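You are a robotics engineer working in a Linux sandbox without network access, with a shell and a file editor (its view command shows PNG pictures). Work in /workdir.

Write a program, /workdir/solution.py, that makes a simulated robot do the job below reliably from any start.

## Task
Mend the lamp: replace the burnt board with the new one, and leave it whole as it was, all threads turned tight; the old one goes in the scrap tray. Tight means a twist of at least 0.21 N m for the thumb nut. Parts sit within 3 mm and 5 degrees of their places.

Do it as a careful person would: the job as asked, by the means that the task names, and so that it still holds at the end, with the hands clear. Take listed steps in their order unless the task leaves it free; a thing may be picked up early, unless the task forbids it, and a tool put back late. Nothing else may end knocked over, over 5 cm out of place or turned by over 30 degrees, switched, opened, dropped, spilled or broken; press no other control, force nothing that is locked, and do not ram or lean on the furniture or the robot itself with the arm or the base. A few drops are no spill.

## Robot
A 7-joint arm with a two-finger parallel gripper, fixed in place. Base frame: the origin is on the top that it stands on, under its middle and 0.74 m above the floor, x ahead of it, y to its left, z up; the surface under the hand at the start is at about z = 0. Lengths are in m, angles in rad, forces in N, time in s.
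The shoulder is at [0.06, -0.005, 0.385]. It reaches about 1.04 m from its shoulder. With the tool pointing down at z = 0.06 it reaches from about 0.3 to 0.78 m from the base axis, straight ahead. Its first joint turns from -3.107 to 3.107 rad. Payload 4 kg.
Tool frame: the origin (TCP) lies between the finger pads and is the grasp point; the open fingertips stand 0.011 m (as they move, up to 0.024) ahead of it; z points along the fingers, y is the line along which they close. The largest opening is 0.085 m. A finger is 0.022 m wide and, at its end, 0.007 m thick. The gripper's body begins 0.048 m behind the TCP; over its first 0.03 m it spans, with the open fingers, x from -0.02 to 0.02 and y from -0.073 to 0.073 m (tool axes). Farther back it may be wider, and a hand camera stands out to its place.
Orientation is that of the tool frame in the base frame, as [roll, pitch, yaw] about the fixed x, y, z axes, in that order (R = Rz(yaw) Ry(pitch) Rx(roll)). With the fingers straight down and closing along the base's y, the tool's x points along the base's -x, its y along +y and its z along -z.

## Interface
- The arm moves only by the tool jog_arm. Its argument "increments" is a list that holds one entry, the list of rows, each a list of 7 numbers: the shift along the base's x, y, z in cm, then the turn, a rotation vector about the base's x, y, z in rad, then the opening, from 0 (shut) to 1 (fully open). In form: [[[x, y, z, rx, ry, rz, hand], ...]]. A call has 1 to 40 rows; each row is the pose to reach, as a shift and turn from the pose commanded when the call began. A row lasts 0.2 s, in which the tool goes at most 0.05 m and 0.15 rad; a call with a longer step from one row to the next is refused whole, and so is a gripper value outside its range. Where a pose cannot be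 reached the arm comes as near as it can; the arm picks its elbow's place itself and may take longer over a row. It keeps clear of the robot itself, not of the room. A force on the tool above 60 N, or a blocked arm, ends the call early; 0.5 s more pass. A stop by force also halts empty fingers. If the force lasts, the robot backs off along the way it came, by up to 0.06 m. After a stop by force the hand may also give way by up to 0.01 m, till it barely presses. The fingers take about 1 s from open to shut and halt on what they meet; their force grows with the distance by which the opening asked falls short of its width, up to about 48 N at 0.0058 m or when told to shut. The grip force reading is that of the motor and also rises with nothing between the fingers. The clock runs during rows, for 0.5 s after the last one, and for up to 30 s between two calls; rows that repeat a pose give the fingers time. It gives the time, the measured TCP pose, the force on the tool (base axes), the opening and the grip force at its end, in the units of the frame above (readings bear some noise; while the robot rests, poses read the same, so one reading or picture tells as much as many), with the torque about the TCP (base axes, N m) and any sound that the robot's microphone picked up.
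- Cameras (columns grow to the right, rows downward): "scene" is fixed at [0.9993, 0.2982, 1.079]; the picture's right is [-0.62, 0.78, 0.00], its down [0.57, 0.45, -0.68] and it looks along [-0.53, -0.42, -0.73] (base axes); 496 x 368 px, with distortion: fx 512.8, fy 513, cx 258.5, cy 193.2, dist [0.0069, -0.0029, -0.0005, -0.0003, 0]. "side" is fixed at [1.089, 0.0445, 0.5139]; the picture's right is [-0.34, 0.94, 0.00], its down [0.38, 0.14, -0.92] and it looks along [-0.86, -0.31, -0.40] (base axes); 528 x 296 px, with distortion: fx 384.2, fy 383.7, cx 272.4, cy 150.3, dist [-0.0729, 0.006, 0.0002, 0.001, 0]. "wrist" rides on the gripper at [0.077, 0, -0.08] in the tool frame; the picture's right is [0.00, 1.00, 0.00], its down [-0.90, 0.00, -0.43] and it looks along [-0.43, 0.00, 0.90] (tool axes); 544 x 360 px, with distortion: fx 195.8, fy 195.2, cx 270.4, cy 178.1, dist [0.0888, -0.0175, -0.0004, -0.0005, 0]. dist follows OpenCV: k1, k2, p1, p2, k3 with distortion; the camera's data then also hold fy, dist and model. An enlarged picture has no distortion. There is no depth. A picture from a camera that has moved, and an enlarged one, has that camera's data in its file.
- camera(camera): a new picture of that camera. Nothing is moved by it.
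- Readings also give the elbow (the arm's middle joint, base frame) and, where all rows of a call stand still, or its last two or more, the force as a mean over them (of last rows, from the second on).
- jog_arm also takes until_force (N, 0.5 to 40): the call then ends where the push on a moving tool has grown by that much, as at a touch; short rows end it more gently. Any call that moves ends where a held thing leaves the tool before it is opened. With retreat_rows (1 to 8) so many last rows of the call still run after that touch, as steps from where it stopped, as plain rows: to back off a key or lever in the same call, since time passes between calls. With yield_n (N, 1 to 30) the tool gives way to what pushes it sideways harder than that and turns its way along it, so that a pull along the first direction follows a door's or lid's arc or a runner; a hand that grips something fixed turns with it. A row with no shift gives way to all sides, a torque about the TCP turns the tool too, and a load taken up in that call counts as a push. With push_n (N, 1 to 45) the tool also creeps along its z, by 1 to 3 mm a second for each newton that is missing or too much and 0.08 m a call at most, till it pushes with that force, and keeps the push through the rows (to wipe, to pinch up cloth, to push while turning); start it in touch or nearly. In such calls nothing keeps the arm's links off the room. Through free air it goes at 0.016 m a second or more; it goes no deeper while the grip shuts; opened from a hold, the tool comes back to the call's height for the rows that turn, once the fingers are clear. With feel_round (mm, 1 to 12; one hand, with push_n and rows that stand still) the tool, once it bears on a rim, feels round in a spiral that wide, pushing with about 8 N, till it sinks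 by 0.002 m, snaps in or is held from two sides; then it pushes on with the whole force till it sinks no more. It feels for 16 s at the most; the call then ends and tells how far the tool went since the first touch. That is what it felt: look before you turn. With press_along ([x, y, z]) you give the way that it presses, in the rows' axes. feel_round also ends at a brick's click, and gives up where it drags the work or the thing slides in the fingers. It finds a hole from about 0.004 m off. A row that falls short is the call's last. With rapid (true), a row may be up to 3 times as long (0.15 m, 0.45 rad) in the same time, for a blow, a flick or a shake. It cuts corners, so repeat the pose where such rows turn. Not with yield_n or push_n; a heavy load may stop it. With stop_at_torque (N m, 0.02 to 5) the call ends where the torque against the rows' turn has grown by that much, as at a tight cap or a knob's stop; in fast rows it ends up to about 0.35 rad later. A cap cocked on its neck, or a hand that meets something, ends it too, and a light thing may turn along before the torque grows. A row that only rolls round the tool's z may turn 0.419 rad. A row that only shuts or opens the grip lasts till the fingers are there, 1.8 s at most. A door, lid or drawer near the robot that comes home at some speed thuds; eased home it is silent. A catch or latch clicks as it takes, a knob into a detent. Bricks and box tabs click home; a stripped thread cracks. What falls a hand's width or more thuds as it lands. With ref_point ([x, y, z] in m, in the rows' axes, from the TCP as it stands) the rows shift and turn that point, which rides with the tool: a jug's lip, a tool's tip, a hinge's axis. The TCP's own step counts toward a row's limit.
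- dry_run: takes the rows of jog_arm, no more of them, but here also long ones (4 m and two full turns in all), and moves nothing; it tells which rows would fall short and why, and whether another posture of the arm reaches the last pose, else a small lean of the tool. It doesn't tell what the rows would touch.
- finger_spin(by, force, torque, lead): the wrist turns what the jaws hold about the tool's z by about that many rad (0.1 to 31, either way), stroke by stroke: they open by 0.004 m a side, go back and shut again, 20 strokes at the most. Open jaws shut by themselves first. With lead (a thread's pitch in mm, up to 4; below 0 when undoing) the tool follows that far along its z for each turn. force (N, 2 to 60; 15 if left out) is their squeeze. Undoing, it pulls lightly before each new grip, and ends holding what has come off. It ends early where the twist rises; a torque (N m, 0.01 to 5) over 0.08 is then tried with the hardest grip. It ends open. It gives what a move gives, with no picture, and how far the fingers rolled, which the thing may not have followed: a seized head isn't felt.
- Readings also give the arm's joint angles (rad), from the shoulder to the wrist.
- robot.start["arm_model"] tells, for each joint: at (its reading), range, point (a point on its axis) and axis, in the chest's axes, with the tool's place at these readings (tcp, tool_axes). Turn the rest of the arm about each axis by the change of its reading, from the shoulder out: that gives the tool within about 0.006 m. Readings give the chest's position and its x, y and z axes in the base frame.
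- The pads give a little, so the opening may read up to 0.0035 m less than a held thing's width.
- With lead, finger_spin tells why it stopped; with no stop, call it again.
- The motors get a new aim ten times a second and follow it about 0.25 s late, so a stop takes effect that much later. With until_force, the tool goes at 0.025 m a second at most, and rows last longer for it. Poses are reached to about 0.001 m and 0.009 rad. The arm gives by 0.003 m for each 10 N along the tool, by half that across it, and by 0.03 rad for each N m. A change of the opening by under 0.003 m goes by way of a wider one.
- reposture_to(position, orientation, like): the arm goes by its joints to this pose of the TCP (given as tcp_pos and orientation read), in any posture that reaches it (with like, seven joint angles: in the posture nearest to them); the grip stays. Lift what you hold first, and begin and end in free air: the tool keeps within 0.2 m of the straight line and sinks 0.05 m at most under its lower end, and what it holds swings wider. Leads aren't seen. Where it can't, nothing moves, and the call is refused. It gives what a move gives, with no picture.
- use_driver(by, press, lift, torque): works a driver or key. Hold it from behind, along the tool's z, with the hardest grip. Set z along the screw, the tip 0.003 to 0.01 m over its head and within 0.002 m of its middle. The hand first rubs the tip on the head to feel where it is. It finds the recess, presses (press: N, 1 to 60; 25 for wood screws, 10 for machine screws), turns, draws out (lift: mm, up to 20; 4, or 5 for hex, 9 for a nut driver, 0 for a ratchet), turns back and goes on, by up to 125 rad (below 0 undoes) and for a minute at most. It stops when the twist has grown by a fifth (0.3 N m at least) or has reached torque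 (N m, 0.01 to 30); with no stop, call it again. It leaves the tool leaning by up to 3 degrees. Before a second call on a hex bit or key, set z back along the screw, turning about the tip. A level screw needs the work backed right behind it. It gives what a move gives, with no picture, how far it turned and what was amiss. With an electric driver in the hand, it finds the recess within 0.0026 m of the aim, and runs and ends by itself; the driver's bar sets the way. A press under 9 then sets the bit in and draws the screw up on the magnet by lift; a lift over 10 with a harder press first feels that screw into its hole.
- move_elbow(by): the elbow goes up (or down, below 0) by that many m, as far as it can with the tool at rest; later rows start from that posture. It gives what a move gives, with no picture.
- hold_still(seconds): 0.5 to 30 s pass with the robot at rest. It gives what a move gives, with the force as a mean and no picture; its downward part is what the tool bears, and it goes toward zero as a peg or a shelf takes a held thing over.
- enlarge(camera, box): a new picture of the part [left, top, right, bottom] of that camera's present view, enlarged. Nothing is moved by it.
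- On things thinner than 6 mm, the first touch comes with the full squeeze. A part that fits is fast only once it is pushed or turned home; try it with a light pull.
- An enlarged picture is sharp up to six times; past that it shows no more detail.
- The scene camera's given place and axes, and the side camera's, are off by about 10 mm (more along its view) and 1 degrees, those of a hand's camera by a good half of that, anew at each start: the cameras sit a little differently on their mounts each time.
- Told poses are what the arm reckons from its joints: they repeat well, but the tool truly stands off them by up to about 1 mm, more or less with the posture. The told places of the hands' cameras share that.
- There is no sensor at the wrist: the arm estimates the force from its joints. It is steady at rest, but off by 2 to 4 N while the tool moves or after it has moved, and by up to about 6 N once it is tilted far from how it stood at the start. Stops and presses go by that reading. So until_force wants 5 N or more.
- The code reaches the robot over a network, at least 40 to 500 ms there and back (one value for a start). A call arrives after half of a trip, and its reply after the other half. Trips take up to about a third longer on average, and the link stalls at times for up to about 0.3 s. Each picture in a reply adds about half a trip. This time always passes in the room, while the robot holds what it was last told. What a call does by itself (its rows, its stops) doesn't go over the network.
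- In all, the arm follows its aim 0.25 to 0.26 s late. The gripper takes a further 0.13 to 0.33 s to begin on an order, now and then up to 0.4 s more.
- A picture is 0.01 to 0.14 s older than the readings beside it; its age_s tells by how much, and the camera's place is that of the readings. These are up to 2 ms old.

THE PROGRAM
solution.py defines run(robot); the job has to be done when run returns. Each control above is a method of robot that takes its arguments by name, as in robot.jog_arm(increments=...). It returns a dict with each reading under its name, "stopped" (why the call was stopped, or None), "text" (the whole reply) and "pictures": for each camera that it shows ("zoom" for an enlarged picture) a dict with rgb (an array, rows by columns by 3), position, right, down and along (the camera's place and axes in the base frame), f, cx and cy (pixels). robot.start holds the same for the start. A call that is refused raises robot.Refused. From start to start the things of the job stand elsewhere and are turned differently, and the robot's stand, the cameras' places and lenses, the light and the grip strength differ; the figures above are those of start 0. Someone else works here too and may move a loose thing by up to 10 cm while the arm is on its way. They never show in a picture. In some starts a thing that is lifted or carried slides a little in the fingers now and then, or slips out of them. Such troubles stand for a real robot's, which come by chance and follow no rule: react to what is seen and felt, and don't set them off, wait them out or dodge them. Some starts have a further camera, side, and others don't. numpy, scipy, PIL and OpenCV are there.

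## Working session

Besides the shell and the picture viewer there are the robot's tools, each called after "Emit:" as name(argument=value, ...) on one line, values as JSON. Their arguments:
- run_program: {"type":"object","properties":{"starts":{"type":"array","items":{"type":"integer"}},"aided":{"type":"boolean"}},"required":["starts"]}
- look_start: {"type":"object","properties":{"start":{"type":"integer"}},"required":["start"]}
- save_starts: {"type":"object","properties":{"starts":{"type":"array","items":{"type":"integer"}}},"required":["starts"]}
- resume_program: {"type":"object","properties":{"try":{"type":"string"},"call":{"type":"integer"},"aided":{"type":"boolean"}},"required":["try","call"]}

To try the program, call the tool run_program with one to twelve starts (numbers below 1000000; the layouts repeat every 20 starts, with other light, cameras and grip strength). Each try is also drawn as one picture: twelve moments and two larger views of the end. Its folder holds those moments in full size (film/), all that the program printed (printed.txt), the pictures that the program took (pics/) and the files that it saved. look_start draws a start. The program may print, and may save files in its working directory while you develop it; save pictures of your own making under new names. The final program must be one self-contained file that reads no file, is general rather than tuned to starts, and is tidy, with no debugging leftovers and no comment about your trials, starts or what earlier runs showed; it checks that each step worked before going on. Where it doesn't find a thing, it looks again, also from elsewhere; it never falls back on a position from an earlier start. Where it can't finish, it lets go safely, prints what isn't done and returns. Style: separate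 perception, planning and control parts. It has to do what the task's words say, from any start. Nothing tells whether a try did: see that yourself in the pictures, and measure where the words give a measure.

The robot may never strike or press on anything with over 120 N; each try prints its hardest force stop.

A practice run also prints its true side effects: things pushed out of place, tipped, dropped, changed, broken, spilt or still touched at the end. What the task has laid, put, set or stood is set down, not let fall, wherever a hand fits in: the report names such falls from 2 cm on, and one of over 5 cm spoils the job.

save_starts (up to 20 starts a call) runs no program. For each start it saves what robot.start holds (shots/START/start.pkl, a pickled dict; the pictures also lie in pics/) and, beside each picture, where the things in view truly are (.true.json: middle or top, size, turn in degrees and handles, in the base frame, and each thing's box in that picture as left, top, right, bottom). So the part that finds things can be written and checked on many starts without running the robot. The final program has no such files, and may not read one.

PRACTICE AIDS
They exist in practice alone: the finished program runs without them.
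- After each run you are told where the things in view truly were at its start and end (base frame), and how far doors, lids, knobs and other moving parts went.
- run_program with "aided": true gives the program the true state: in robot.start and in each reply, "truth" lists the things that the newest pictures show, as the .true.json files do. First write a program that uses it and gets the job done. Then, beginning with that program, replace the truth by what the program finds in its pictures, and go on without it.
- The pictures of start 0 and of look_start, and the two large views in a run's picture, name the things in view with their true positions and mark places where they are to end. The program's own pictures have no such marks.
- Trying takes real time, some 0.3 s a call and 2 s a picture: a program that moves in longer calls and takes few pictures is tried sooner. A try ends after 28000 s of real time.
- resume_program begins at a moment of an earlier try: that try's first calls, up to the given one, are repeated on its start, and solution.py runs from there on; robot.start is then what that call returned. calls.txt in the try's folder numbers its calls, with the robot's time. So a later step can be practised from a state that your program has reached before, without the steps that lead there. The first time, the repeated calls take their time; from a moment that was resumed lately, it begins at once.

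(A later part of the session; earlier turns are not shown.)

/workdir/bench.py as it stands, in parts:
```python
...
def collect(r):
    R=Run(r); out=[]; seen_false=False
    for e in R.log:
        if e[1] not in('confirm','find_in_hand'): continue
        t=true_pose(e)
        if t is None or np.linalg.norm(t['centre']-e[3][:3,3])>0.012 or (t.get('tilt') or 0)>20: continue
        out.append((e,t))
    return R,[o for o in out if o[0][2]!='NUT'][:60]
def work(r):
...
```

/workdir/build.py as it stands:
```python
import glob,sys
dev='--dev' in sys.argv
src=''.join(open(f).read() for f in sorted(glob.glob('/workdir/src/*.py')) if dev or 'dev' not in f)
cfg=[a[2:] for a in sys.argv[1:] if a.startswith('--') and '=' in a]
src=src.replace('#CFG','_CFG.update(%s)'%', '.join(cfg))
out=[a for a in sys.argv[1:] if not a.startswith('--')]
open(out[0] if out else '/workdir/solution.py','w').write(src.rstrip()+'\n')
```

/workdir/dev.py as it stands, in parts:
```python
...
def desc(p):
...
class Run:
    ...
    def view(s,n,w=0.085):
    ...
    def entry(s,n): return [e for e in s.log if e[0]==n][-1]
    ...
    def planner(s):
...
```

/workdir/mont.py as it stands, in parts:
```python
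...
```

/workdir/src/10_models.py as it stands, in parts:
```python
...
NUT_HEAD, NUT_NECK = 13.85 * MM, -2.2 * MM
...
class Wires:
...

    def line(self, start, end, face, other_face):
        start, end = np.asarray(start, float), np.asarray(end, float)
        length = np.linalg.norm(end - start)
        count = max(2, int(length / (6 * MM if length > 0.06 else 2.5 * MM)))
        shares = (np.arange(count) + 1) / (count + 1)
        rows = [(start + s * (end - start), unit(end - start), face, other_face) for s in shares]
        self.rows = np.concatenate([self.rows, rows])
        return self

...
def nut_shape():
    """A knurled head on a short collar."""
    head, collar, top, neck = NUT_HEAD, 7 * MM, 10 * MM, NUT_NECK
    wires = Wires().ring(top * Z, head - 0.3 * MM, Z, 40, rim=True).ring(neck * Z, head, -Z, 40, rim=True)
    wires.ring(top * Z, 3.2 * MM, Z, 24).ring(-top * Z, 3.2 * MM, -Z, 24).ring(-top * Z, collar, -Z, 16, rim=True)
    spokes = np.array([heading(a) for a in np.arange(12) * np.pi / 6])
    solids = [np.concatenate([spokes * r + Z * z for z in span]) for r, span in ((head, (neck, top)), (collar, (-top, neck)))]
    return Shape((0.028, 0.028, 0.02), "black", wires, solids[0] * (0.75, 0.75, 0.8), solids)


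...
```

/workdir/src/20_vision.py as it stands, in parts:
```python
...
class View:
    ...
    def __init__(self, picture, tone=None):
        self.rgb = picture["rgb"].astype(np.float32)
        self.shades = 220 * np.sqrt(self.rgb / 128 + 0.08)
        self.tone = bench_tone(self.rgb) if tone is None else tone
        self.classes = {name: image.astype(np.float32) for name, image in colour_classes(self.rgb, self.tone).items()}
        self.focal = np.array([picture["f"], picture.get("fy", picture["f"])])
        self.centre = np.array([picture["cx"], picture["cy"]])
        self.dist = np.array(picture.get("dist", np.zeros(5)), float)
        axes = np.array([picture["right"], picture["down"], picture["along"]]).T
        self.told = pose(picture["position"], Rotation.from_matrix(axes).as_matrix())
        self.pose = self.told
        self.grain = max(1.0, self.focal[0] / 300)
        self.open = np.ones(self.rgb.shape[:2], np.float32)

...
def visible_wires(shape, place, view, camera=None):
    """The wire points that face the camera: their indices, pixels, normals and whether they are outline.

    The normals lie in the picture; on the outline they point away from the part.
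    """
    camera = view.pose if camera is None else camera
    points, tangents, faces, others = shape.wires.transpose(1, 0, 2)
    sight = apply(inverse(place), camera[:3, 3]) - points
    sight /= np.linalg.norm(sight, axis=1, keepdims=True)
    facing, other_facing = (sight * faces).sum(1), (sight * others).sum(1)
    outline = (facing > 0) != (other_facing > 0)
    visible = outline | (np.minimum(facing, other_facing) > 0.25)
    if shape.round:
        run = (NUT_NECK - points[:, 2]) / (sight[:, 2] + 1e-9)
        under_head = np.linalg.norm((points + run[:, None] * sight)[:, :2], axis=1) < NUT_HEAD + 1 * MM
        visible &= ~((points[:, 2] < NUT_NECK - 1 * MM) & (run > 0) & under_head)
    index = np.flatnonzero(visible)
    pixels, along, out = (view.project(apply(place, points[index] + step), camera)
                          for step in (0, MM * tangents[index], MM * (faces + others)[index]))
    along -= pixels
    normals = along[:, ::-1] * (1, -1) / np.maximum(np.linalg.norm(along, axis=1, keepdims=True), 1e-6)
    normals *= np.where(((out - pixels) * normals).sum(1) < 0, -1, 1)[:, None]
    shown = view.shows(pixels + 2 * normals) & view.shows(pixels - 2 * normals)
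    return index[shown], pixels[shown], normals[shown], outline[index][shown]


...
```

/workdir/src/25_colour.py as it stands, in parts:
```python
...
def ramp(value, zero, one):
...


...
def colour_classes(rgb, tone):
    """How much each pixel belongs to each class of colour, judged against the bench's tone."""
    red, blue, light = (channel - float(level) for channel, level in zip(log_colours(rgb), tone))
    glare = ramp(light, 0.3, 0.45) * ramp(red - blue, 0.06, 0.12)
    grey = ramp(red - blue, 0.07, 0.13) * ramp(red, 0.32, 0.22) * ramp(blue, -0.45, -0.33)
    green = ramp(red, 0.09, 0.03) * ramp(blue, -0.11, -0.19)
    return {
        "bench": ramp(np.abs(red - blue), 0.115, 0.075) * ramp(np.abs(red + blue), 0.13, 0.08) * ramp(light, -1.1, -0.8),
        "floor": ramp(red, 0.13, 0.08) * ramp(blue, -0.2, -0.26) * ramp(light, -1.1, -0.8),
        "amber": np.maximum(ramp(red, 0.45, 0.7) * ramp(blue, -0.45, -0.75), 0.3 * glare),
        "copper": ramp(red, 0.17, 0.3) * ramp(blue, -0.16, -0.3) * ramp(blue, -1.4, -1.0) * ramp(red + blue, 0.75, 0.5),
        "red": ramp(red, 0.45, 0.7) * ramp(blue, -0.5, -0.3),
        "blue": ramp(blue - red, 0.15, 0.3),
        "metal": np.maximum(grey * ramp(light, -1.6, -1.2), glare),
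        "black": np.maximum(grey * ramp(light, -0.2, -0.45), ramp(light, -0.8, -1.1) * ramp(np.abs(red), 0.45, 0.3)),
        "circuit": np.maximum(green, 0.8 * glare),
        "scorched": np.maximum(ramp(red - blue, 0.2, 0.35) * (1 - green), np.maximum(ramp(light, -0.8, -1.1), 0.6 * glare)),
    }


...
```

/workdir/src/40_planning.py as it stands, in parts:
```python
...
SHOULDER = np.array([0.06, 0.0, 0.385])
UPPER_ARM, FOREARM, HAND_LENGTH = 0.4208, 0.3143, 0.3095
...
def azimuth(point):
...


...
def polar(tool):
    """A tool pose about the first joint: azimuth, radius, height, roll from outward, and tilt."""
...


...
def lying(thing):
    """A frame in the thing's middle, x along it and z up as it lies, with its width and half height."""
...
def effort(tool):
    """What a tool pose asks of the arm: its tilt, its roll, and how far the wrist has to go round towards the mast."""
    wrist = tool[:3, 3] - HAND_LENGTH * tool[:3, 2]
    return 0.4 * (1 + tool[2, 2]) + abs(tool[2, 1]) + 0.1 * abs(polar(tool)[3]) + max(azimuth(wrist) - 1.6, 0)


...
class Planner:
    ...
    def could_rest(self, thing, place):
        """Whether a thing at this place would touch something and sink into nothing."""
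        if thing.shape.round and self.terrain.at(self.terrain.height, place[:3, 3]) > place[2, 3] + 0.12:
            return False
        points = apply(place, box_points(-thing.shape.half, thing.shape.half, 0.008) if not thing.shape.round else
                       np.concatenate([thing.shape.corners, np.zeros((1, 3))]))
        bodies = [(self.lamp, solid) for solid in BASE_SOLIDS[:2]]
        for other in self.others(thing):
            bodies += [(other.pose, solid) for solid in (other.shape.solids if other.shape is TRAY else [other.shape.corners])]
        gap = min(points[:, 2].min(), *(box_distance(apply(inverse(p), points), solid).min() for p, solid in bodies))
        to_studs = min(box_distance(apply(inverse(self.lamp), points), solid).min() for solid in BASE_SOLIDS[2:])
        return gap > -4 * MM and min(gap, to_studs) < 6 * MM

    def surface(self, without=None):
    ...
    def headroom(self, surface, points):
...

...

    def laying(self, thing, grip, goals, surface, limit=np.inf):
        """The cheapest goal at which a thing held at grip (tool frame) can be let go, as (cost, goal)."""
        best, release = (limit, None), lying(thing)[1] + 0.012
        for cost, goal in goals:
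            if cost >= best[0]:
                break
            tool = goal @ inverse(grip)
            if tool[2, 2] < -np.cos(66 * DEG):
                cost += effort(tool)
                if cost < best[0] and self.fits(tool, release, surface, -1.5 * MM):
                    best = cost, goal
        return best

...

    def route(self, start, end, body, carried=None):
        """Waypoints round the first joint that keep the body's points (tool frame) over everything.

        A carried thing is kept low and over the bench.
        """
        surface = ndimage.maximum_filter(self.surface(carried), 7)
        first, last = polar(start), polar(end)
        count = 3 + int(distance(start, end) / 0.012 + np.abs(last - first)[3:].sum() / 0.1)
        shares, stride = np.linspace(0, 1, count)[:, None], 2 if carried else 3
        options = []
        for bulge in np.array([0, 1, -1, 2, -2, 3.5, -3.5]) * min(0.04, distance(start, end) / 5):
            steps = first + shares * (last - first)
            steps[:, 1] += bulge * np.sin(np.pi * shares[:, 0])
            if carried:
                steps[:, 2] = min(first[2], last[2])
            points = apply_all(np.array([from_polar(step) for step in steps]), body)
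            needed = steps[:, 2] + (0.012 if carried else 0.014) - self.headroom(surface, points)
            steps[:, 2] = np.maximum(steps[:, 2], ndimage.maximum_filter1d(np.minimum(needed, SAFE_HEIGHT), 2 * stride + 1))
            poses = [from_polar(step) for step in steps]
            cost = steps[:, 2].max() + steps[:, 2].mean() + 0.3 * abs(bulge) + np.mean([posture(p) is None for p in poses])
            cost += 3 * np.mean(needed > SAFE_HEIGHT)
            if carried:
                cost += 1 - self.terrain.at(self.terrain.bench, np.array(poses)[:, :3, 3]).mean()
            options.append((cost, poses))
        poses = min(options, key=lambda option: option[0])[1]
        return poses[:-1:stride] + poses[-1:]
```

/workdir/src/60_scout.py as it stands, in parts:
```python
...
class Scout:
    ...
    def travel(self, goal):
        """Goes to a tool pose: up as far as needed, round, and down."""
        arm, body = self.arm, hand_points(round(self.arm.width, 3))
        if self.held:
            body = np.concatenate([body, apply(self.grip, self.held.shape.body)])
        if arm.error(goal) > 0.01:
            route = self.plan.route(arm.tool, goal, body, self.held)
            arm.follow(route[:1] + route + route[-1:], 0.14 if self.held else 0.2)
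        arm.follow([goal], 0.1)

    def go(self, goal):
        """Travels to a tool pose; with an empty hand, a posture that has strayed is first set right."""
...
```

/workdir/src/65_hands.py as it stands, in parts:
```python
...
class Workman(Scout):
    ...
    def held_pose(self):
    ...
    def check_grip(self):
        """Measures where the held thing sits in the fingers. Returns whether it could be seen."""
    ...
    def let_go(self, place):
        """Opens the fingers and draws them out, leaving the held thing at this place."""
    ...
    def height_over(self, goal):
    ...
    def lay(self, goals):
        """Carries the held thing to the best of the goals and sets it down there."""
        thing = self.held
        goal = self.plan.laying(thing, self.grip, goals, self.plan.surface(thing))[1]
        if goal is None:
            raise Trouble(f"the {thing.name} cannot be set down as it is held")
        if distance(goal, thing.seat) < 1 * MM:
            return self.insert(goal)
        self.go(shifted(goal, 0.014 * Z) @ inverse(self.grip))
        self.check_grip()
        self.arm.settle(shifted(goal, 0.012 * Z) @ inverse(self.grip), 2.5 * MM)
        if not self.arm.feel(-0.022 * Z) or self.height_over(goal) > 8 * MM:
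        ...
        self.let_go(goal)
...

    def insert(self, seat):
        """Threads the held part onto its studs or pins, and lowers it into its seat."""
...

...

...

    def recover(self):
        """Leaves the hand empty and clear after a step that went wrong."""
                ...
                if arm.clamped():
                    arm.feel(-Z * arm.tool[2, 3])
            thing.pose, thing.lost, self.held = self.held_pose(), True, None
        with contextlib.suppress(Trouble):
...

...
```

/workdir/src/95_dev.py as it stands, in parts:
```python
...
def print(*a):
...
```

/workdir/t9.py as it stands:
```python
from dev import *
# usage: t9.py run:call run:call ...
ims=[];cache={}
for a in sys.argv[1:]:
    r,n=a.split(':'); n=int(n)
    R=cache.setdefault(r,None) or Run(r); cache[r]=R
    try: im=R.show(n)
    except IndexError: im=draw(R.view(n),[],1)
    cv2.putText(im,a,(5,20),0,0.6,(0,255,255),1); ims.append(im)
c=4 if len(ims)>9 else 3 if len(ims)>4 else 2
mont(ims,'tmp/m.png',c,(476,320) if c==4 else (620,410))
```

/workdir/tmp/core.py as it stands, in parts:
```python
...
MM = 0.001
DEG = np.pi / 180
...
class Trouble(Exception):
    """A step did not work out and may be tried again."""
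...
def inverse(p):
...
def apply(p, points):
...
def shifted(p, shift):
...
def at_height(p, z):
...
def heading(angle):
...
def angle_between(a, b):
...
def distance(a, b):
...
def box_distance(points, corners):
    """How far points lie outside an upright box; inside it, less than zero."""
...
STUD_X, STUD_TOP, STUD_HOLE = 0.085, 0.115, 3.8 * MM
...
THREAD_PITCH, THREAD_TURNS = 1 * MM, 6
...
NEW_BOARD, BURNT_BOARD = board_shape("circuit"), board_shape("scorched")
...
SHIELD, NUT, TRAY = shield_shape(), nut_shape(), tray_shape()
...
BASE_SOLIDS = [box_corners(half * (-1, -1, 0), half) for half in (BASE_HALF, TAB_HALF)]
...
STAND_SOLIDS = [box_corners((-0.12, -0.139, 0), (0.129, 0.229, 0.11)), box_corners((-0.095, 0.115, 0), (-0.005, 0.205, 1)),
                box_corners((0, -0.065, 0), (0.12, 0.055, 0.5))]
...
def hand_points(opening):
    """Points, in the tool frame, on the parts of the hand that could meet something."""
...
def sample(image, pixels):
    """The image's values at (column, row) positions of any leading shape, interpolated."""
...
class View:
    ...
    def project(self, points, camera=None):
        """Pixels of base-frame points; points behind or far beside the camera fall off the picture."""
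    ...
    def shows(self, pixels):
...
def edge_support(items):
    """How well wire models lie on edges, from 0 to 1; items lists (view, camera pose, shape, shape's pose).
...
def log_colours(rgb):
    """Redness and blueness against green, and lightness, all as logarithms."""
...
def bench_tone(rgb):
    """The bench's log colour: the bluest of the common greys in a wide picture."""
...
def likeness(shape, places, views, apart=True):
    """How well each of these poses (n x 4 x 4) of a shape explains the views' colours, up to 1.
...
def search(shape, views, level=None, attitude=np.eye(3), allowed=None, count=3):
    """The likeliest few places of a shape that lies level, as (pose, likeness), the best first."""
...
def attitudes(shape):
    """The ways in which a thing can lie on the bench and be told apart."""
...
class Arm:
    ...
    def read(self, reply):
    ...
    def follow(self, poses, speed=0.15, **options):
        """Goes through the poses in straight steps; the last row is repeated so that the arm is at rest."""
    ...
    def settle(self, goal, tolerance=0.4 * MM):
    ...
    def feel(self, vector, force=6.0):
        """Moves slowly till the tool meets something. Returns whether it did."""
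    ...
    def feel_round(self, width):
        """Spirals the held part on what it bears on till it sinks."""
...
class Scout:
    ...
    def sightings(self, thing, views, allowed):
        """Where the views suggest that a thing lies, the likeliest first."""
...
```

View /workdir/tmp/m.png

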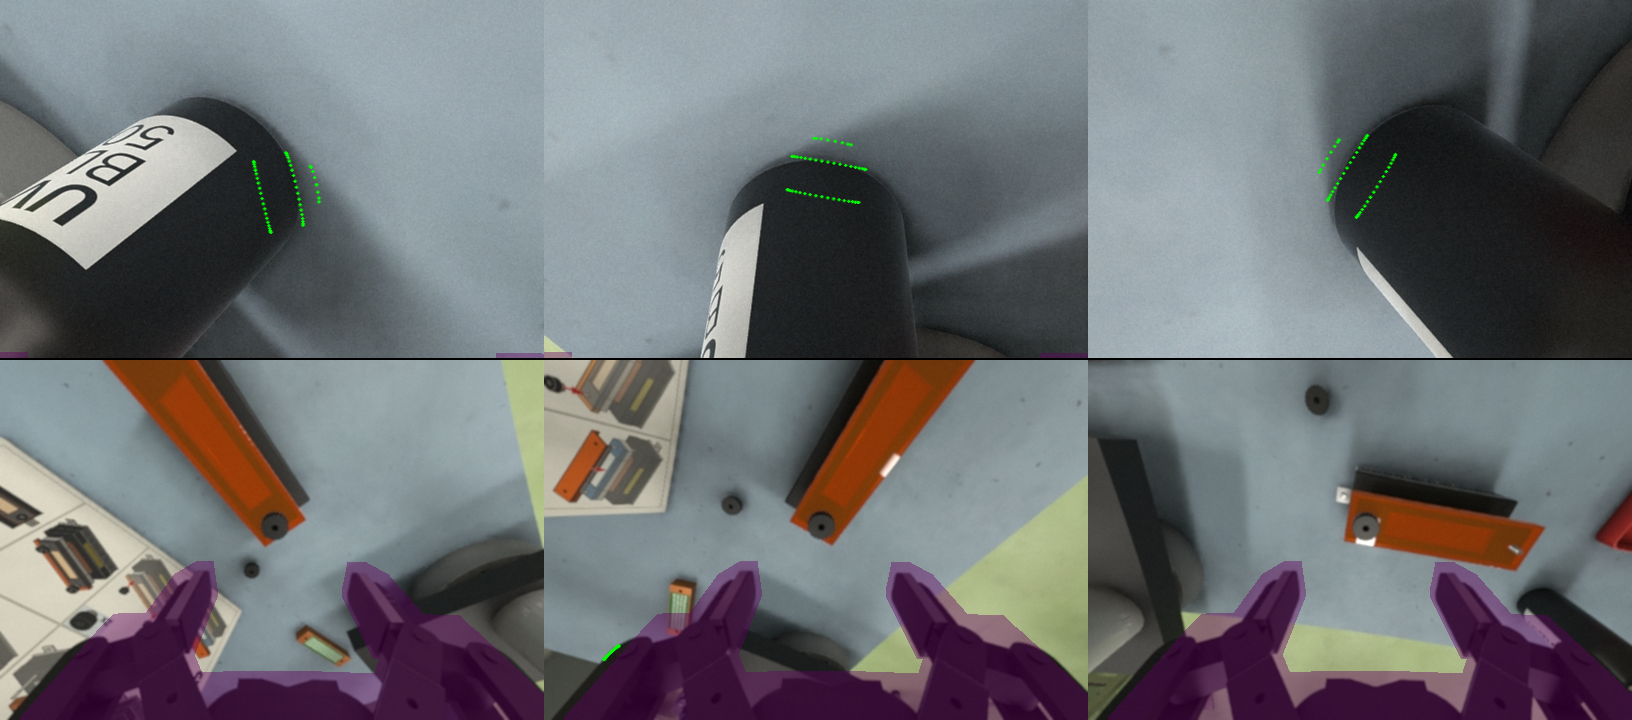

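```bash
cd /workdir && sed -i "s/if o\[0\]\[2\]!='NUT'\]/if (o[0][2]=='NUT')==bool(os.environ.get('NUT'))]/" bench.py && RUNS="019_start25 019_start27 019_start31 020_start26 020_start28 020_start52 020_start34 020_start37" && NUT=1 python3 bench.py $RUNS | cut -c1-200 && python3 - <<'E'
p='src/10_models.py'; s=open(p).read()
old='''    spokes = np.array([heading(a) for a in np.arange(12) * np.pi / 6])
    solids = [np.concatenate([spokes * r'''
new='''    for angle in np.arange(24) * np.pi / 12:
        sides = heading(angle - np.pi / 24), heading(angle + np.pi / 24)
        wires.line(head * heading(angle) + neck * Z, head * heading(angle) + top * Z, *sides, step=1.3 * MM)
    spokes = np.array([heading(a) for a in np.arange(12) * np.pi / 6])
    solids = [np.concatenate([spokes * r'''
assert old in s; s=s.replace(old,new)
old='''    def line(self, start, end, face, other_face):
        start, end = np.asarray(start, float), np.asarray(end, float)
        length = np.linalg.norm(end - start)
        count = max(2, int(length / (6 * MM if length > 0.06 else 2.5 * MM)))
'''
new='''    def line(self, start, end, face, other_face, step=2.5 * MM):
        start, end = np.asarray(start, float), np.asarray(end, float)
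        length = np.linalg.norm(end - start)
        count = max(2, int(length / (6 * MM if length > 0.06 else step)))
'''
assert old in s; s=s.replace(old,new); open(p,'w').write(s)
p='src/20_vision.py'; s=open(p).read()
old='''        visible &= ~((points[:, 2] < NUT_NECK - 1 * MM) & (run > 0) & under_head)
'''
new=old+'''        visible &= (np.abs(tangents[:, 2]) < 0.5) | outline & (np.abs(sight[:, 2]) < 0.8)
'''
assert old in s; s=s.replace(old,new); open(p,'w').write(s)
E
NUT=1 python3 bench.py $RUNS | cut -c1-200;  python3 bench3.py NUT 019_start23 019_start38 020_start39
```

```text
confirm      NUT          n173 q min/10/50 [0.47 0.81 0.91] err 50/90/max [1.1 1.8 2.5] | pert q10 0.79 bad 1 | neg max 0.67
find_in_hand NUT          n 64 q min/10/50 [0.54 0.75 0.83] err 50/90/max [1.3 1.9 2.4] | pert q10 0.70 bad 0 | neg max 0.00
start28:500(NUT q0.54 e1.0) start52:232(NUT q0.55 e0.6) start37:233(NUT q0.47 e1.1) start37:566(NUT q0.59 e0.9)
confirm      NUT          n173 q min/10/50 [0.47 0.81 0.91] err 50/90/max [1.1 1.8 2.5] | pert q10 0.79 bad 1 | neg max 0.67
find_in_hand NUT          n 64 q min/10/50 [0.54 0.75 0.83] err 50/90/max [1.3 1.9 2.4] | pert q10 0.70 bad 0 | neg max 0.00
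start28:500(NUT q0.54 e1.0) start52:232(NUT q0.55 e0.6) start37:233(NUT q0.47 e1.1) start37:566(NUT q0.59 e0.9)
019_start23:135 cam 10s true 0 | t0 q0.97 d0.4 | t53 q0.83 d3.5 | t90 q0.62 d9.2 | t180 q0.58 d0.3
019_start23:147 enl 11s true 0 | t0 q0.86 d0.5 | t53 q0.73 d3.6 | t53 q0.73 d4.0 | t90 q0.66 d5.5
019_start38:165 cam 7s true 90 | t90 q0.87 d0.5 | t53 q0.69 d6.5 | t180 q0.51 d5.6 | t90 q0.43 d156.5
019_start38:177 enl 26s true 0 | t53 q0.52 d222.9 | t53 q0.48 d228.5 | t90 q0.48 d230.4 | t90 q0.45 d231.0
020_start39:130 cam 21s true 180 | t180 q0.82 d0.6 | t178 q0.74 d1.4 | t0 q0.71 d0.3 | t53 q0.68 d3.6
020_start39:142 enl 22s true 180 | t180 q0.75 d0.5 | t178 q0.73 d0.8 | t177 q0.72 d1.1 | t53 q0.60 d5.6
020_start39:570 cam 7s true 53 | t53 q0.94 d0.5 | t0 q0.84 d3.6 | t180 q0.65 d2.5 | t90 q0.62 d10.8
020_start39:582 enl 23s true 53 | t53 q0.81 d0.6 | t53 q0.80 d0.6 | t16 q0.63 d3.3 | t7 q0.60 d3.3
020_start39:624 cam 6s true 53 | t53 q0.90 d0.4 | t0 q0.56 d4.1 | t90 q0.55 d8.5 | t180 q0.49 d4.3
020_start39:636 enl 23s true 53 | t55 q0.83 d1.9 | t55 q0.82 d2.0 | t55 q0.81 d2.0 | t53 q0.76 d0.6
```

```bash
cd /workdir && python3 - <<'E'
p='src/20_vision.py'; s=open(p).read()
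s=s.replace('''        self.shades = 220 * np.sqrt(self.rgb / 128 + 0.08)
''','')
old='''        self.grain = max(1.0, self.focal[0] / 300)
'''
new=old+'''        self.shades = 220 * np.sqrt(cv2.GaussianBlur(self.rgb, (0, 0), 0.6 * self.grain - 0.5) / 128 + 0.08)
'''
s=s.replace(old,new); open(p,'w').write(s)
E
RUNS="019_start25 019_start27 019_start31 020_start26 020_start28 020_start52 020_start34 020_start37"; NUT=1 python3 bench.py $RUNS | cut -c1-200;  python3 bench3.py NUT 019_start23 019_start38 020_start39 | grep enl; python3 -c "
from dev import *
R=Run('019_start38'); print(R.view(177).grain)"
```

```text
confirm      NUT          n173 q min/10/50 [0.44 0.79 0.91] err 50/90/max [1.2 1.8 2.4] | pert q10 0.77 bad 1 | neg max 0.52
find_in_hand NUT          n 64 q min/10/50 [0.56 0.76 0.83] err 50/90/max [1.3 2.  2.4] | pert q10 0.68 bad 1 | neg max 0.00
start28:500(NUT q0.56 e1.4) start52:232(NUT q0.52 e0.6) start37:233(NUT q0.44 e1.2) start37:566(NUT q0.58 e0.9)
019_start23:147 enl 22s true 0 | t0 q0.84 d0.5 | t1 q0.78 d0.5 | t53 q0.66 d3.8 | t53 q0.65 d3.8
019_start38:177 enl 24s true 0 | t53 q0.33 d223.0 | t53 q0.32 d223.1 | t78 q0.31 d221.8 | t44 q0.28 d225.9
020_start39:142 enl 23s true 180 | t178 q0.71 d0.8 | t177 q0.70 d1.0 | t180 q0.70 d0.5 | t53 q0.53 d5.5
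020_start39:582 enl 25s true 53 | t53 q0.81 d0.6 | t53 q0.80 d0.6 | t15 q0.60 d3.4 | t18 q0.60 d3.5
020_start39:636 enl 22s true 53 | t55 q0.82 d2.0 | t55 q0.81 d1.9 | t55 q0.79 d2.1 | t53 q0.74 d0.6
2.1473333333333335
```

```bash
cd /workdir && grep -h "confirm NUT.* q0.[0-5]" runs/020_*/log.txt | wc -l; grep "confirm NUT.* q0.[0-5]" runs/020_*/log.txt | cut -c6-110 | head -20; python3 t9.py 020_start37:233 020_start39:146 020_start39:665 020_start52:232 020_start37:566 020_start28:500
```

```text
9
020_start37/log.txt:[233 437s]    confirm NUT (549.1 -54.4 10.0 y-75.3 t0.0) q0.47 1 err [-0.9  0.6  0. ]
020_start37/log.txt:[566 980s]    confirm NUT (549.2 -54.5 10.0 y-75.3 t0.0) q0.59 1 err [-0.8  0.5  0. ]
020_start39/log.txt:[146 305s]    confirm NUT (318.7 -54.8 113.0 y-45.0 t0.0) q0.37 1 err [-1.3  0.2  0. 
020_start39/log.txt:[587 1081s]    confirm NUT (330.2 -300.2 12.6 y91.2 t23.9) q0.59 1 err [ 0.2 -4.2  0.
020_start39/log.txt:[611 1114s]    confirm NUT (435.5 -172.7 121.4 y45.0 t1.5) q0.00 1 err [-123.5  107.3
020_start39/log.txt:[615 1119s]    confirm NUT (437.5 -180.9 118.0 y45.0 t1.4) q0.00 2 err [-121.5   99.1
020_start39/log.txt:[665 1234s]    confirm NUT (358.3 -262.8 10.0 y75.0 t0.0) q0.45 1 err [-0.7  0.2  0. 
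020_start39/log.txt:[901 1641s]    confirm NUT (319.0 -55.0 113.4 y-165.0 t0.1) q0.46 1 err [-1.  -0.   0
020_start52/log.txt:[232 412s]    confirm NUT (335.2 -314.6 10.0 y-120.0 t0.0) q0.55 1 err [ 0.2 -0.6  0.
```

View /workdir/tmp/m.png

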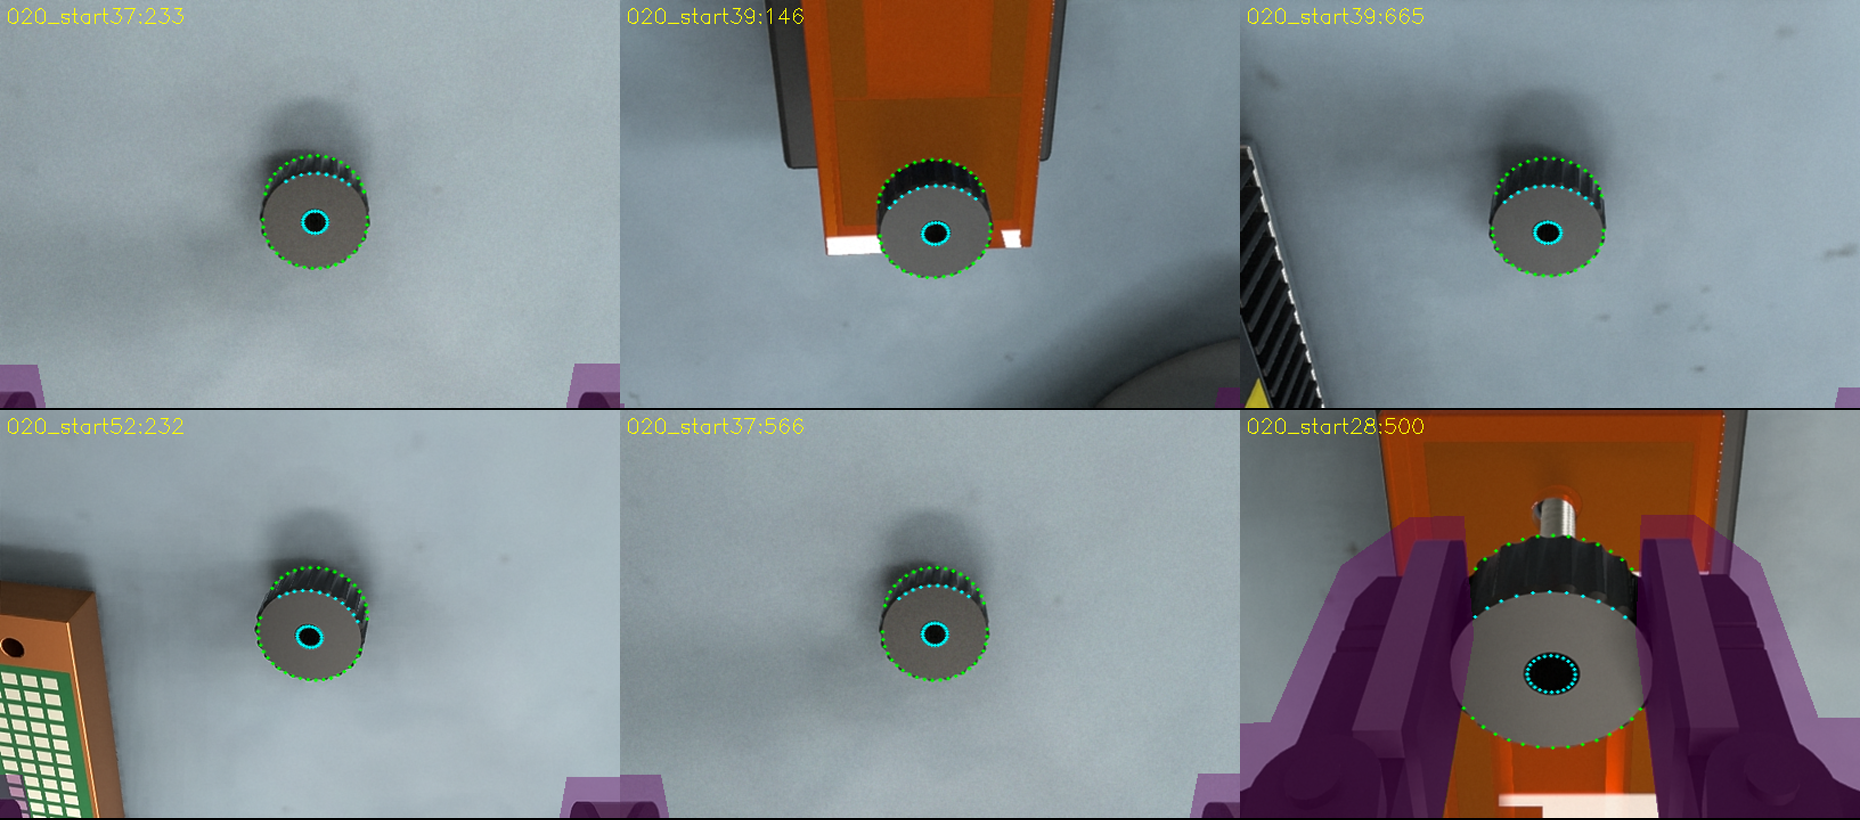

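```bash
cd /workdir && python3 - <<'E'
from dev import *
rows=[]
for r in sorted(glob.glob('runs/019_*')+glob.glob('runs/020_*')):
    R=Run(r.split('/')[1]); out=[]
    for e in [e for e in R.log if e[2]=='NUT' and e[1] in('confirm','find_in_hand') and e[5]>0.3][::3]:
        v=R.view(e[0],e[6]); pts=apply(e[4],NUT.tinted[1::2] if False else NUT.tinted[12:]); px=v.project(pts); ok=v.shows(px)
        if ok.sum()<3: continue
        ch=[np.median(sample((c-l).astype(np.float32),px)[ok]) for c,l in zip(log_colours(v.rgb),v.tone)]
        out.append([ch[0]-ch[1],ch[0],ch[2],likeness(NUT,e[4][None],[v],False)[0]])
    a=np.array(out); print(r[5:],len(a),'r-b',np.percentile(a[:,0],[0,50,100]).round(2),'light',np.percentile(a[:,2],[0,50,100]).round(2),'like',np.percentile(a[:,3],[0,50]).round(2))
E
```

```text
019_start20 10 r-b [0.19 0.2  0.27] light [-1.96 -1.15 -1.03] like [0.97 1.  ]
019_start21 12 r-b [0.19 0.2  0.21] light [-0.77 -0.63 -0.52] like [0.99 1.  ]
019_start23 10 r-b [0.2  0.2  0.21] light [-0.71 -0.65 -0.51] like [0.92 1.  ]
019_start24 10 r-b [0.2  0.21 0.25] light [-1.76 -1.07 -0.86] like [0.99 1.  ]
019_start25 10 r-b [0.19 0.2  0.24] light [-2.   -1.32 -1.05] like [0.97 1.  ]
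019_start27 10 r-b [0.19 0.2  0.22] light [-1.62 -1.02 -0.87] like [0.96 1.  ]
019_start30 10 r-b [0.18 0.19 0.22] light [-1.51 -0.9  -0.46] like [0.95 0.99]
019_start31 11 r-b [0.2  0.2  0.21] light [-1.05 -0.71 -0.47] like [0.95 1.  ]Traceback (most recent call last):
  File "<stdin>", line 10, in <module>
IndexError: too many indices for array: array is 1-dimensional, but 2 were indexed
```

```bash
cd /workdir && python3 - <<'E'
from dev import *
for r,n in (('020_start37',233),('020_start39',146),('020_start39',665),('020_start52',232),('020_start28',500)):
    R=Run(r); e=R.entry(n); v=R.view(n,e[6]); px=v.project(apply(e[4],NUT.tinted)); ok=v.shows(px)
    ch=[sample((c-l).astype(np.float32),px)[ok] for c,l in zip(log_colours(v.rgb),v.tone)]
    print(r,n,'r-b',np.median(ch[0]-ch[1]).round(2),'light',np.percentile(ch[2],[10,50,90]).round(2),'like',likeness(NUT,e[4][None],[v],False).round(2),'edges %.2f'%edge_support([(v,v.pose,NUT,e[4])]),'tone',v.tone, 'bench here',bench_tone(v.rgb))
E
```

```text
020_start37 233 r-b 0.2 light [-0.63 -0.28 -0.22] like [0.37] edges 0.82 tone [-0.0951  0.0323  4.7887] bench here [-0.085   0.0288  5.1431]
020_start39 146 r-b 0.21 light [-1.62 -0.22 -0.18] like [0.3] edges 0.95 tone [-0.1316  0.0659  4.7757] bench here [-0.124   0.0606  4.9715]
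020_start39 665 r-b 0.2 light [-1.32 -0.26 -0.18] like [0.36] edges 0.85 tone [-0.1316  0.0659  4.7757] bench here [-0.1172  0.0591  5.0626]
020_start52 232 r-b 0.2 light [-1.02 -0.31 -0.18] like [0.41] edges 0.89 tone [-0.0958  0.0398  4.7935] bench here [-0.0887  0.0384  5.1782]
020_start28 500 r-b 0.2 light [-1.39 -0.3  -0.15] like [0.47] edges 0.75 tone [-0.0859  0.0211  4.8213] bench here [-0.0777  0.015   4.9779]
```

```bash
cd /workdir && python3 - <<'E'
import re,glob
# how do insertions end?
import collections
c=collections.Counter(); 
for f in sorted(glob.glob('runs/019_*/log.txt')+glob.glob('runs/020_*/log.txt')):
    L=open(f).read().split('\n'); name=None
    for i,l in enumerate(L):
        m=re.search(r'\] take (.*?) \(',l)
        if m: name=m.group(1).split()[-1]
        if '] insert' in l:
            ev=[]
            for k in L[i+1:]:
                if 'let go' in k or 'PRINT' in k: break
                if 'find_in_hand' in k: ev.append('L')
                elif 'feel_round' in k: ev.append('S')
                elif 'until_force' in k: ev.append('t'+re.search(r"until_force': (\d+)",k).group(1))
            c[name,' '.join(ev)]+=1
for k,v in sorted(c.items()): print(k,v)
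E
```

```text
('board', '') 2
('board', 'L') 2
('board', 'L t6') 17
('board', 'L t6 S') 6
('nut', 'L') 3
('nut', 'L t6') 34
('nut', 'L t6 S') 8
('reflector', 'L') 1
('reflector', 'L t6') 20
('reflector', 'L t6 S') 1
('shield', 'L') 2
('shield', 'L t6') 18
('shield', 'L t6 S') 2
('window', 'L t6') 22
```

```bash
cd /workdir && python3 - <<'E'
def sub(p,old,new):
    s=open(p).read(); assert s.count(old)==1,(p,old,s.count(old)); open(p,'w').write(s.replace(old,new))
sub('src/25_colour.py','grey * ramp(light, -0.2, -0.45)','grey * ramp(light, 0.1, -0.15)')
# reach margin
sub('src/40_planning.py','''    """What a tool pose asks of the arm: its tilt, its roll, and how far the wrist has to go round towards the mast."""
    wrist = tool[:3, 3] - HAND_LENGTH * tool[:3, 2]
    return 0.4 * (1 + tool[2, 2]) + abs(tool[2, 1]) + 0.1 * abs(polar(tool)[3]) + max(azimuth(wrist) - 1.6, 0)
''','''    """What a tool pose asks of the arm: tilt and roll, a long stretch, and the wrist going round towards the mast."""
    wrist = tool[:3, 3] - HAND_LENGTH * tool[:3, 2]
    strain = 25 * max(np.linalg.norm(wrist - SHOULDER) - 0.7, 0) + max(azimuth(wrist) - 1.6, 0)
    return 0.4 * (1 + tool[2, 2]) + abs(tool[2, 1]) + 0.1 * abs(polar(tool)[3]) + strain
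''')
# stability of nuts
sub('src/40_planning.py','''        gap = min(points[:, 2].min(), *(box_distance(apply(inverse(p), points), solid).min() for p, solid in bodies))
        to_studs = min(box_distance(apply(inverse(self.lamp), points), solid).min() for solid in BASE_SOLIDS[2:])
        return gap > -4 * MM and min(gap, to_studs) < 6 * MM
''','''        gap = min(box_distance(apply(inverse(p), points), solid).min() for p, solid in bodies)
        to_studs = min(box_distance(apply(inverse(self.lamp), points), solid).min() for solid in BASE_SOLIDS[2:])
        steady = not thing.shape.round or any(abs(angle_between(place[2, :3], Z) - angle_between(attitude[2], Z)) < 8 * DEG
                                              for attitude in attitudes(thing.shape))
        lowest = points[:, 2].min()
        return min(gap, lowest) > -4 * MM and min(gap, to_studs, lowest if steady else np.inf) < 6 * MM
''')
# out from under the plate
sub('src/40_planning.py','''    def route(self, start, end, body, carried=None):
''','''    def from_under_stand(self, tool, body, carried):
        """The nearest pose on the same level from which the body's points (tool frame) rise past the stand's plate."""
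        plate, surface = STAND_SOLIDS[0], self.surface(carried)
        for reach, angle in itertools.product(np.arange(12) * 0.012, np.arange(12) * np.pi / 6):
            goal = shifted(tool, reach * heading(angle))
            points = apply(goal, body)
            if box_distance(points, plate).min() > 4 * MM and (not reach or self.headroom(surface, points) > 0):
                return goal
        return tool

    def route(self, start, end, body, carried=None):
''')
sub('src/60_scout.py','''            body = np.concatenate([body, apply(self.grip, self.held.shape.body)])
''','''            body = np.concatenate([body, apply(self.grip, self.held.shape.body)])
            clear = self.plan.from_under_stand(arm.tool, body, self.held)
            if distance(clear, arm.tool) > 0 and arm.follow([clear], 0.025, until_force=16):
                raise Trouble(f"the {self.held.name} is caught under the stand")
''')
s=open('src/65_hands.py').read()
old=s[s.index('    def insert(self, seat):'):s.index('    def recover(self):')]
new='''    def sink(self, rest):
        """Lowers the held part till it bears on something, and eases it down to where it should rest.

        Returns whether it got there.
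        """
        def down():
            return self.height_over(rest) <= 2 * MM

        if not self.arm.feel(-Z * (self.height_over(rest) + 6 * MM)):
            return False
        if not down():
            self.arm.feel_round(3 * MM)
        if not down():
            self.arm.feel(-Z * (self.height_over(rest) + 3 * MM), 8)
        return down()

    def insert(self, seat):
        """Threads the held part onto its studs or pins, and lowers it into its seat or onto its thread."""
        arm, thing = self.arm, self.held
        above = at_height(seat, STUD_TOP + 6 * MM + thing.shape.half[2])
        rest = shifted(seat, Z * (THREAD_TURNS * THREAD_PITCH if thing.shape.round else 0))
        for attempt in range(4):
            self.go(above @ inverse(self.grip))
            seen = self.check_grip()
            if attempt and not seen or self.plan.laying(thing, self.grip, [(0, rest)])[1] is None:
                break
            arm.settle(above @ inverse(self.grip))
            if self.sink(rest):
                return self.let_go(rest)
            if arm.feel(-Z * self.height_over(above), 12):
                return self.let_go(self.held_pose())
        raise Trouble(f"the {thing.name} does not go into its seat")

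'''
s=s.replace(old,new)
s=s.replace("goal = self.plan.laying(thing, self.grip, goals, self.plan.surface(thing))[1]","goal = self.plan.laying(thing, self.grip, goals)[1]")
s=s.replace("                    arm.feel(-Z * arm.tool[2, 3])\n","                    arm.feel(-Z * arm.tool[2, 3], 14)\n")
open('src/65_hands.py','w').write(s)
sub('src/40_planning.py','''    def laying(self, thing, grip, goals, surface, limit=np.inf):
        """The cheapest goal at which a thing held at grip (tool frame) can be let go, as (cost, goal)."""
        best, release = (limit, None), lying(thing)[1] + 0.012
''','''    def laying(self, thing, grip, goals, surface=None, limit=np.inf):
        """The cheapest goal at which a thing held at grip (tool frame) can be let go, as (cost, goal)."""
        best, release = (limit, None), lying(thing)[1] + 0.012
        surface = self.surface(thing) if surface is None else surface
''')
E
grep -n "NUT_TILTS =" src/*.py; cat t11.py | head -30
```

```text
src/40_planning.py:12:BAR_TILTS, NUT_TILTS = np.array([50]) * DEG, np.array([14, 49, 90, 109]) * DEG
from dev import *
def synth(s):
    d={}
    for f in glob.glob(f'shots/{s}/pics/*.true.json'):
        t=json.load(open(f))
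        for x in (t['things'] if isinstance(t,dict) else t): d[x['name']]=x
    l=d['reflector']; P=Planner(); L=flat_pose(*l['centre'][:2],0,l['yaw']*DEG); P.lamp=L; T=P.terrain
    loc=apply(inverse(L),T.points); T.height[loc[...,1]<0.49]=0; T.bench=(loc[...,1]<0.49)&(loc[...,1]>-0.237)
    T.block(apply(L@flat_pose(.101,.34,0,10*DEG),box_corners((-.21,-.1,0),(.21,.1,0))),0.29); T.block(apply(L,box_corners((.24,-.177,0),(.32,-.097,0))),0.29); T.bench&=T.height==0
    th={}
    for n,sh,x in (('shield',SHIELD,0),('window',WINDOW,0),('reflector',REFLECTOR,0),('n1',NUT,STUD_X),('n2',NUT,-STUD_X),('burnt',BURNT_BOARD,0),('new',NEW_BOARD,0)):
        t=Thing(n,sh,L@pose((x,0,SEAT_HEIGHT[sh]))); t.seat=t.pose; th[n]=t
    b=d['board']; th['new'].pose=flat_pose(*b['centre'],b['yaw']*DEG); th['tray']=Thing('tray',TRAY,L@pose((.38,.053,.015)))
    P.things=list(th.values())
    for n in ('shield','window','reflector','n1','n2'): th[n].spot=P.free_spots(th[n],1)[0][1]
    for n in ('shield','window','reflector','n1','n2'): th[n].pose=th[n].spot; th[n].spot=None
    return P,th
def lean(t): return 180-angle_between(t[:3,2],Z)/DEG
def step(P,t,goals,limit):
    for k,g in enumerate(itertools.chain([goals],P.staging_goals(t))):
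        r=g and P.taking(t,g,limit if k==0 else np.inf)
        if r:
            goal=P.laying(t,inverse(r[0])@t.pose,g,P.surface(t))[1]; l2=lean(goal@inverse(t.pose)@r[0]); off=(inverse(t.pose)@r[0])[0,3]; t.pose=goal
            return k==0,'%s(l%.0f x%.0f->l%.0f)'%('go' if k==0 else 'park',lean(r[0]),off*1000,l2)
    r=P.nudge(t)
    if r: t.pose=r[2]; return False,'push(l%.0f %s)'%(lean(r[0]),((r[1]-r[0])[:2,3]*1000).round())
    return True,'STUCK'
if __name__=='__main__':
  for s in range(20):
    t0=time.time(); P,th=synth(s); out=[]
```

```bash
cd /workdir && sed -i 's/np.array(\[14, 49, 90, 109\])/np.array([14, 53, 90, 109])/' src/40_planning.py && python3 - <<'E'
from dev import *
R=Run('020_start39')
v=R.view(384,0.036); e=R.entry(384); held=e[4]; grip=inverse(v.tool)@held
P=R.planner(); T={t.name:t for t in P.things}
body=np.concatenate([hand_points(0.036),apply(grip,NEW_BOARD.body)])
g=P.from_under_stand(v.tool,body,T['new board']); print(desc(v.tool),desc(g))
E
timeout 500 python3 t11.py
```

```text
p=[134.38 263.84  39.86] yaw=84.66 tilt=170.15 p=[158.38 263.84  39.86] yaw=84.66 tilt=170.15
0 go(l0 x0->l0) | go(l0 x0->l0) | 0s
1 go(l30 x-8->l30) | go(l0 x0->l0) | 0s
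2 go(l10 x-3->l10) | go(l0 x15->l0) | 0s
3 go(l0 x0->l0) | push(l35 [46. 70.]) go(l0 x0->l0) | 1s
4 go(l0 x0->l0) | push(l45 [-84.   6.]) push(l25 [-84.   6.]) push(l15 [ 6. 84.]) go(l0 x30->l0) | 2s
5 go(l0 x-15->l0) | park(l45 x27->l45) go(l10 x3->l10) | 0s
6 go(l10 x-3->l10) | park(l20 x21->l20) go(l0 x0->l0) | 1s
7 go(l0 x0->l0) | push(l35 [-34.  77.]) park(l30 x8->l30) go(l0 x0->l0) | 1s
8 go(l30 x-8->l30) | go(l0 x0->l0) | 0s
9 go(l0 x0->l0) | go(l0 x0->l0) | 0s
10 go(l30 x-8->l30) | go(l0 x-15->l0) | 0s
11 go(l20 x-6->l20) | park(l10 x-48->l10) go(l0 x0->l0) | 0s
12 go(l30 x-8->l30) | go(l0 x0->l0) | 0s
13 go(l0 x0->l0) | push(l45 [-76. -51.]) park(l45 x12->l45) go(l0 x0->l0) | 1s
14 go(l30 x-8->l30) | go(l0 x0->l0) | 0s
15 go(l30 x-8->l30) | go(l0 x0->l0) | 0s
16 go(l38 x-10->l38) | go(l0 x0->l0) | 0s
17 go(l30 x-8->l30) | go(l0 x0->l0) | 0s
18 go(l0 x0->l0) | go(l20 x-6->l20) | 0s
19 go(l10 x-3->l10) | go(l10 x-3->l10) | 0s
```

```bash
cd /workdir
cp -r src bak/src_2210; python3 build.py --dev --drop=0.3
```

```text
(no output)
```

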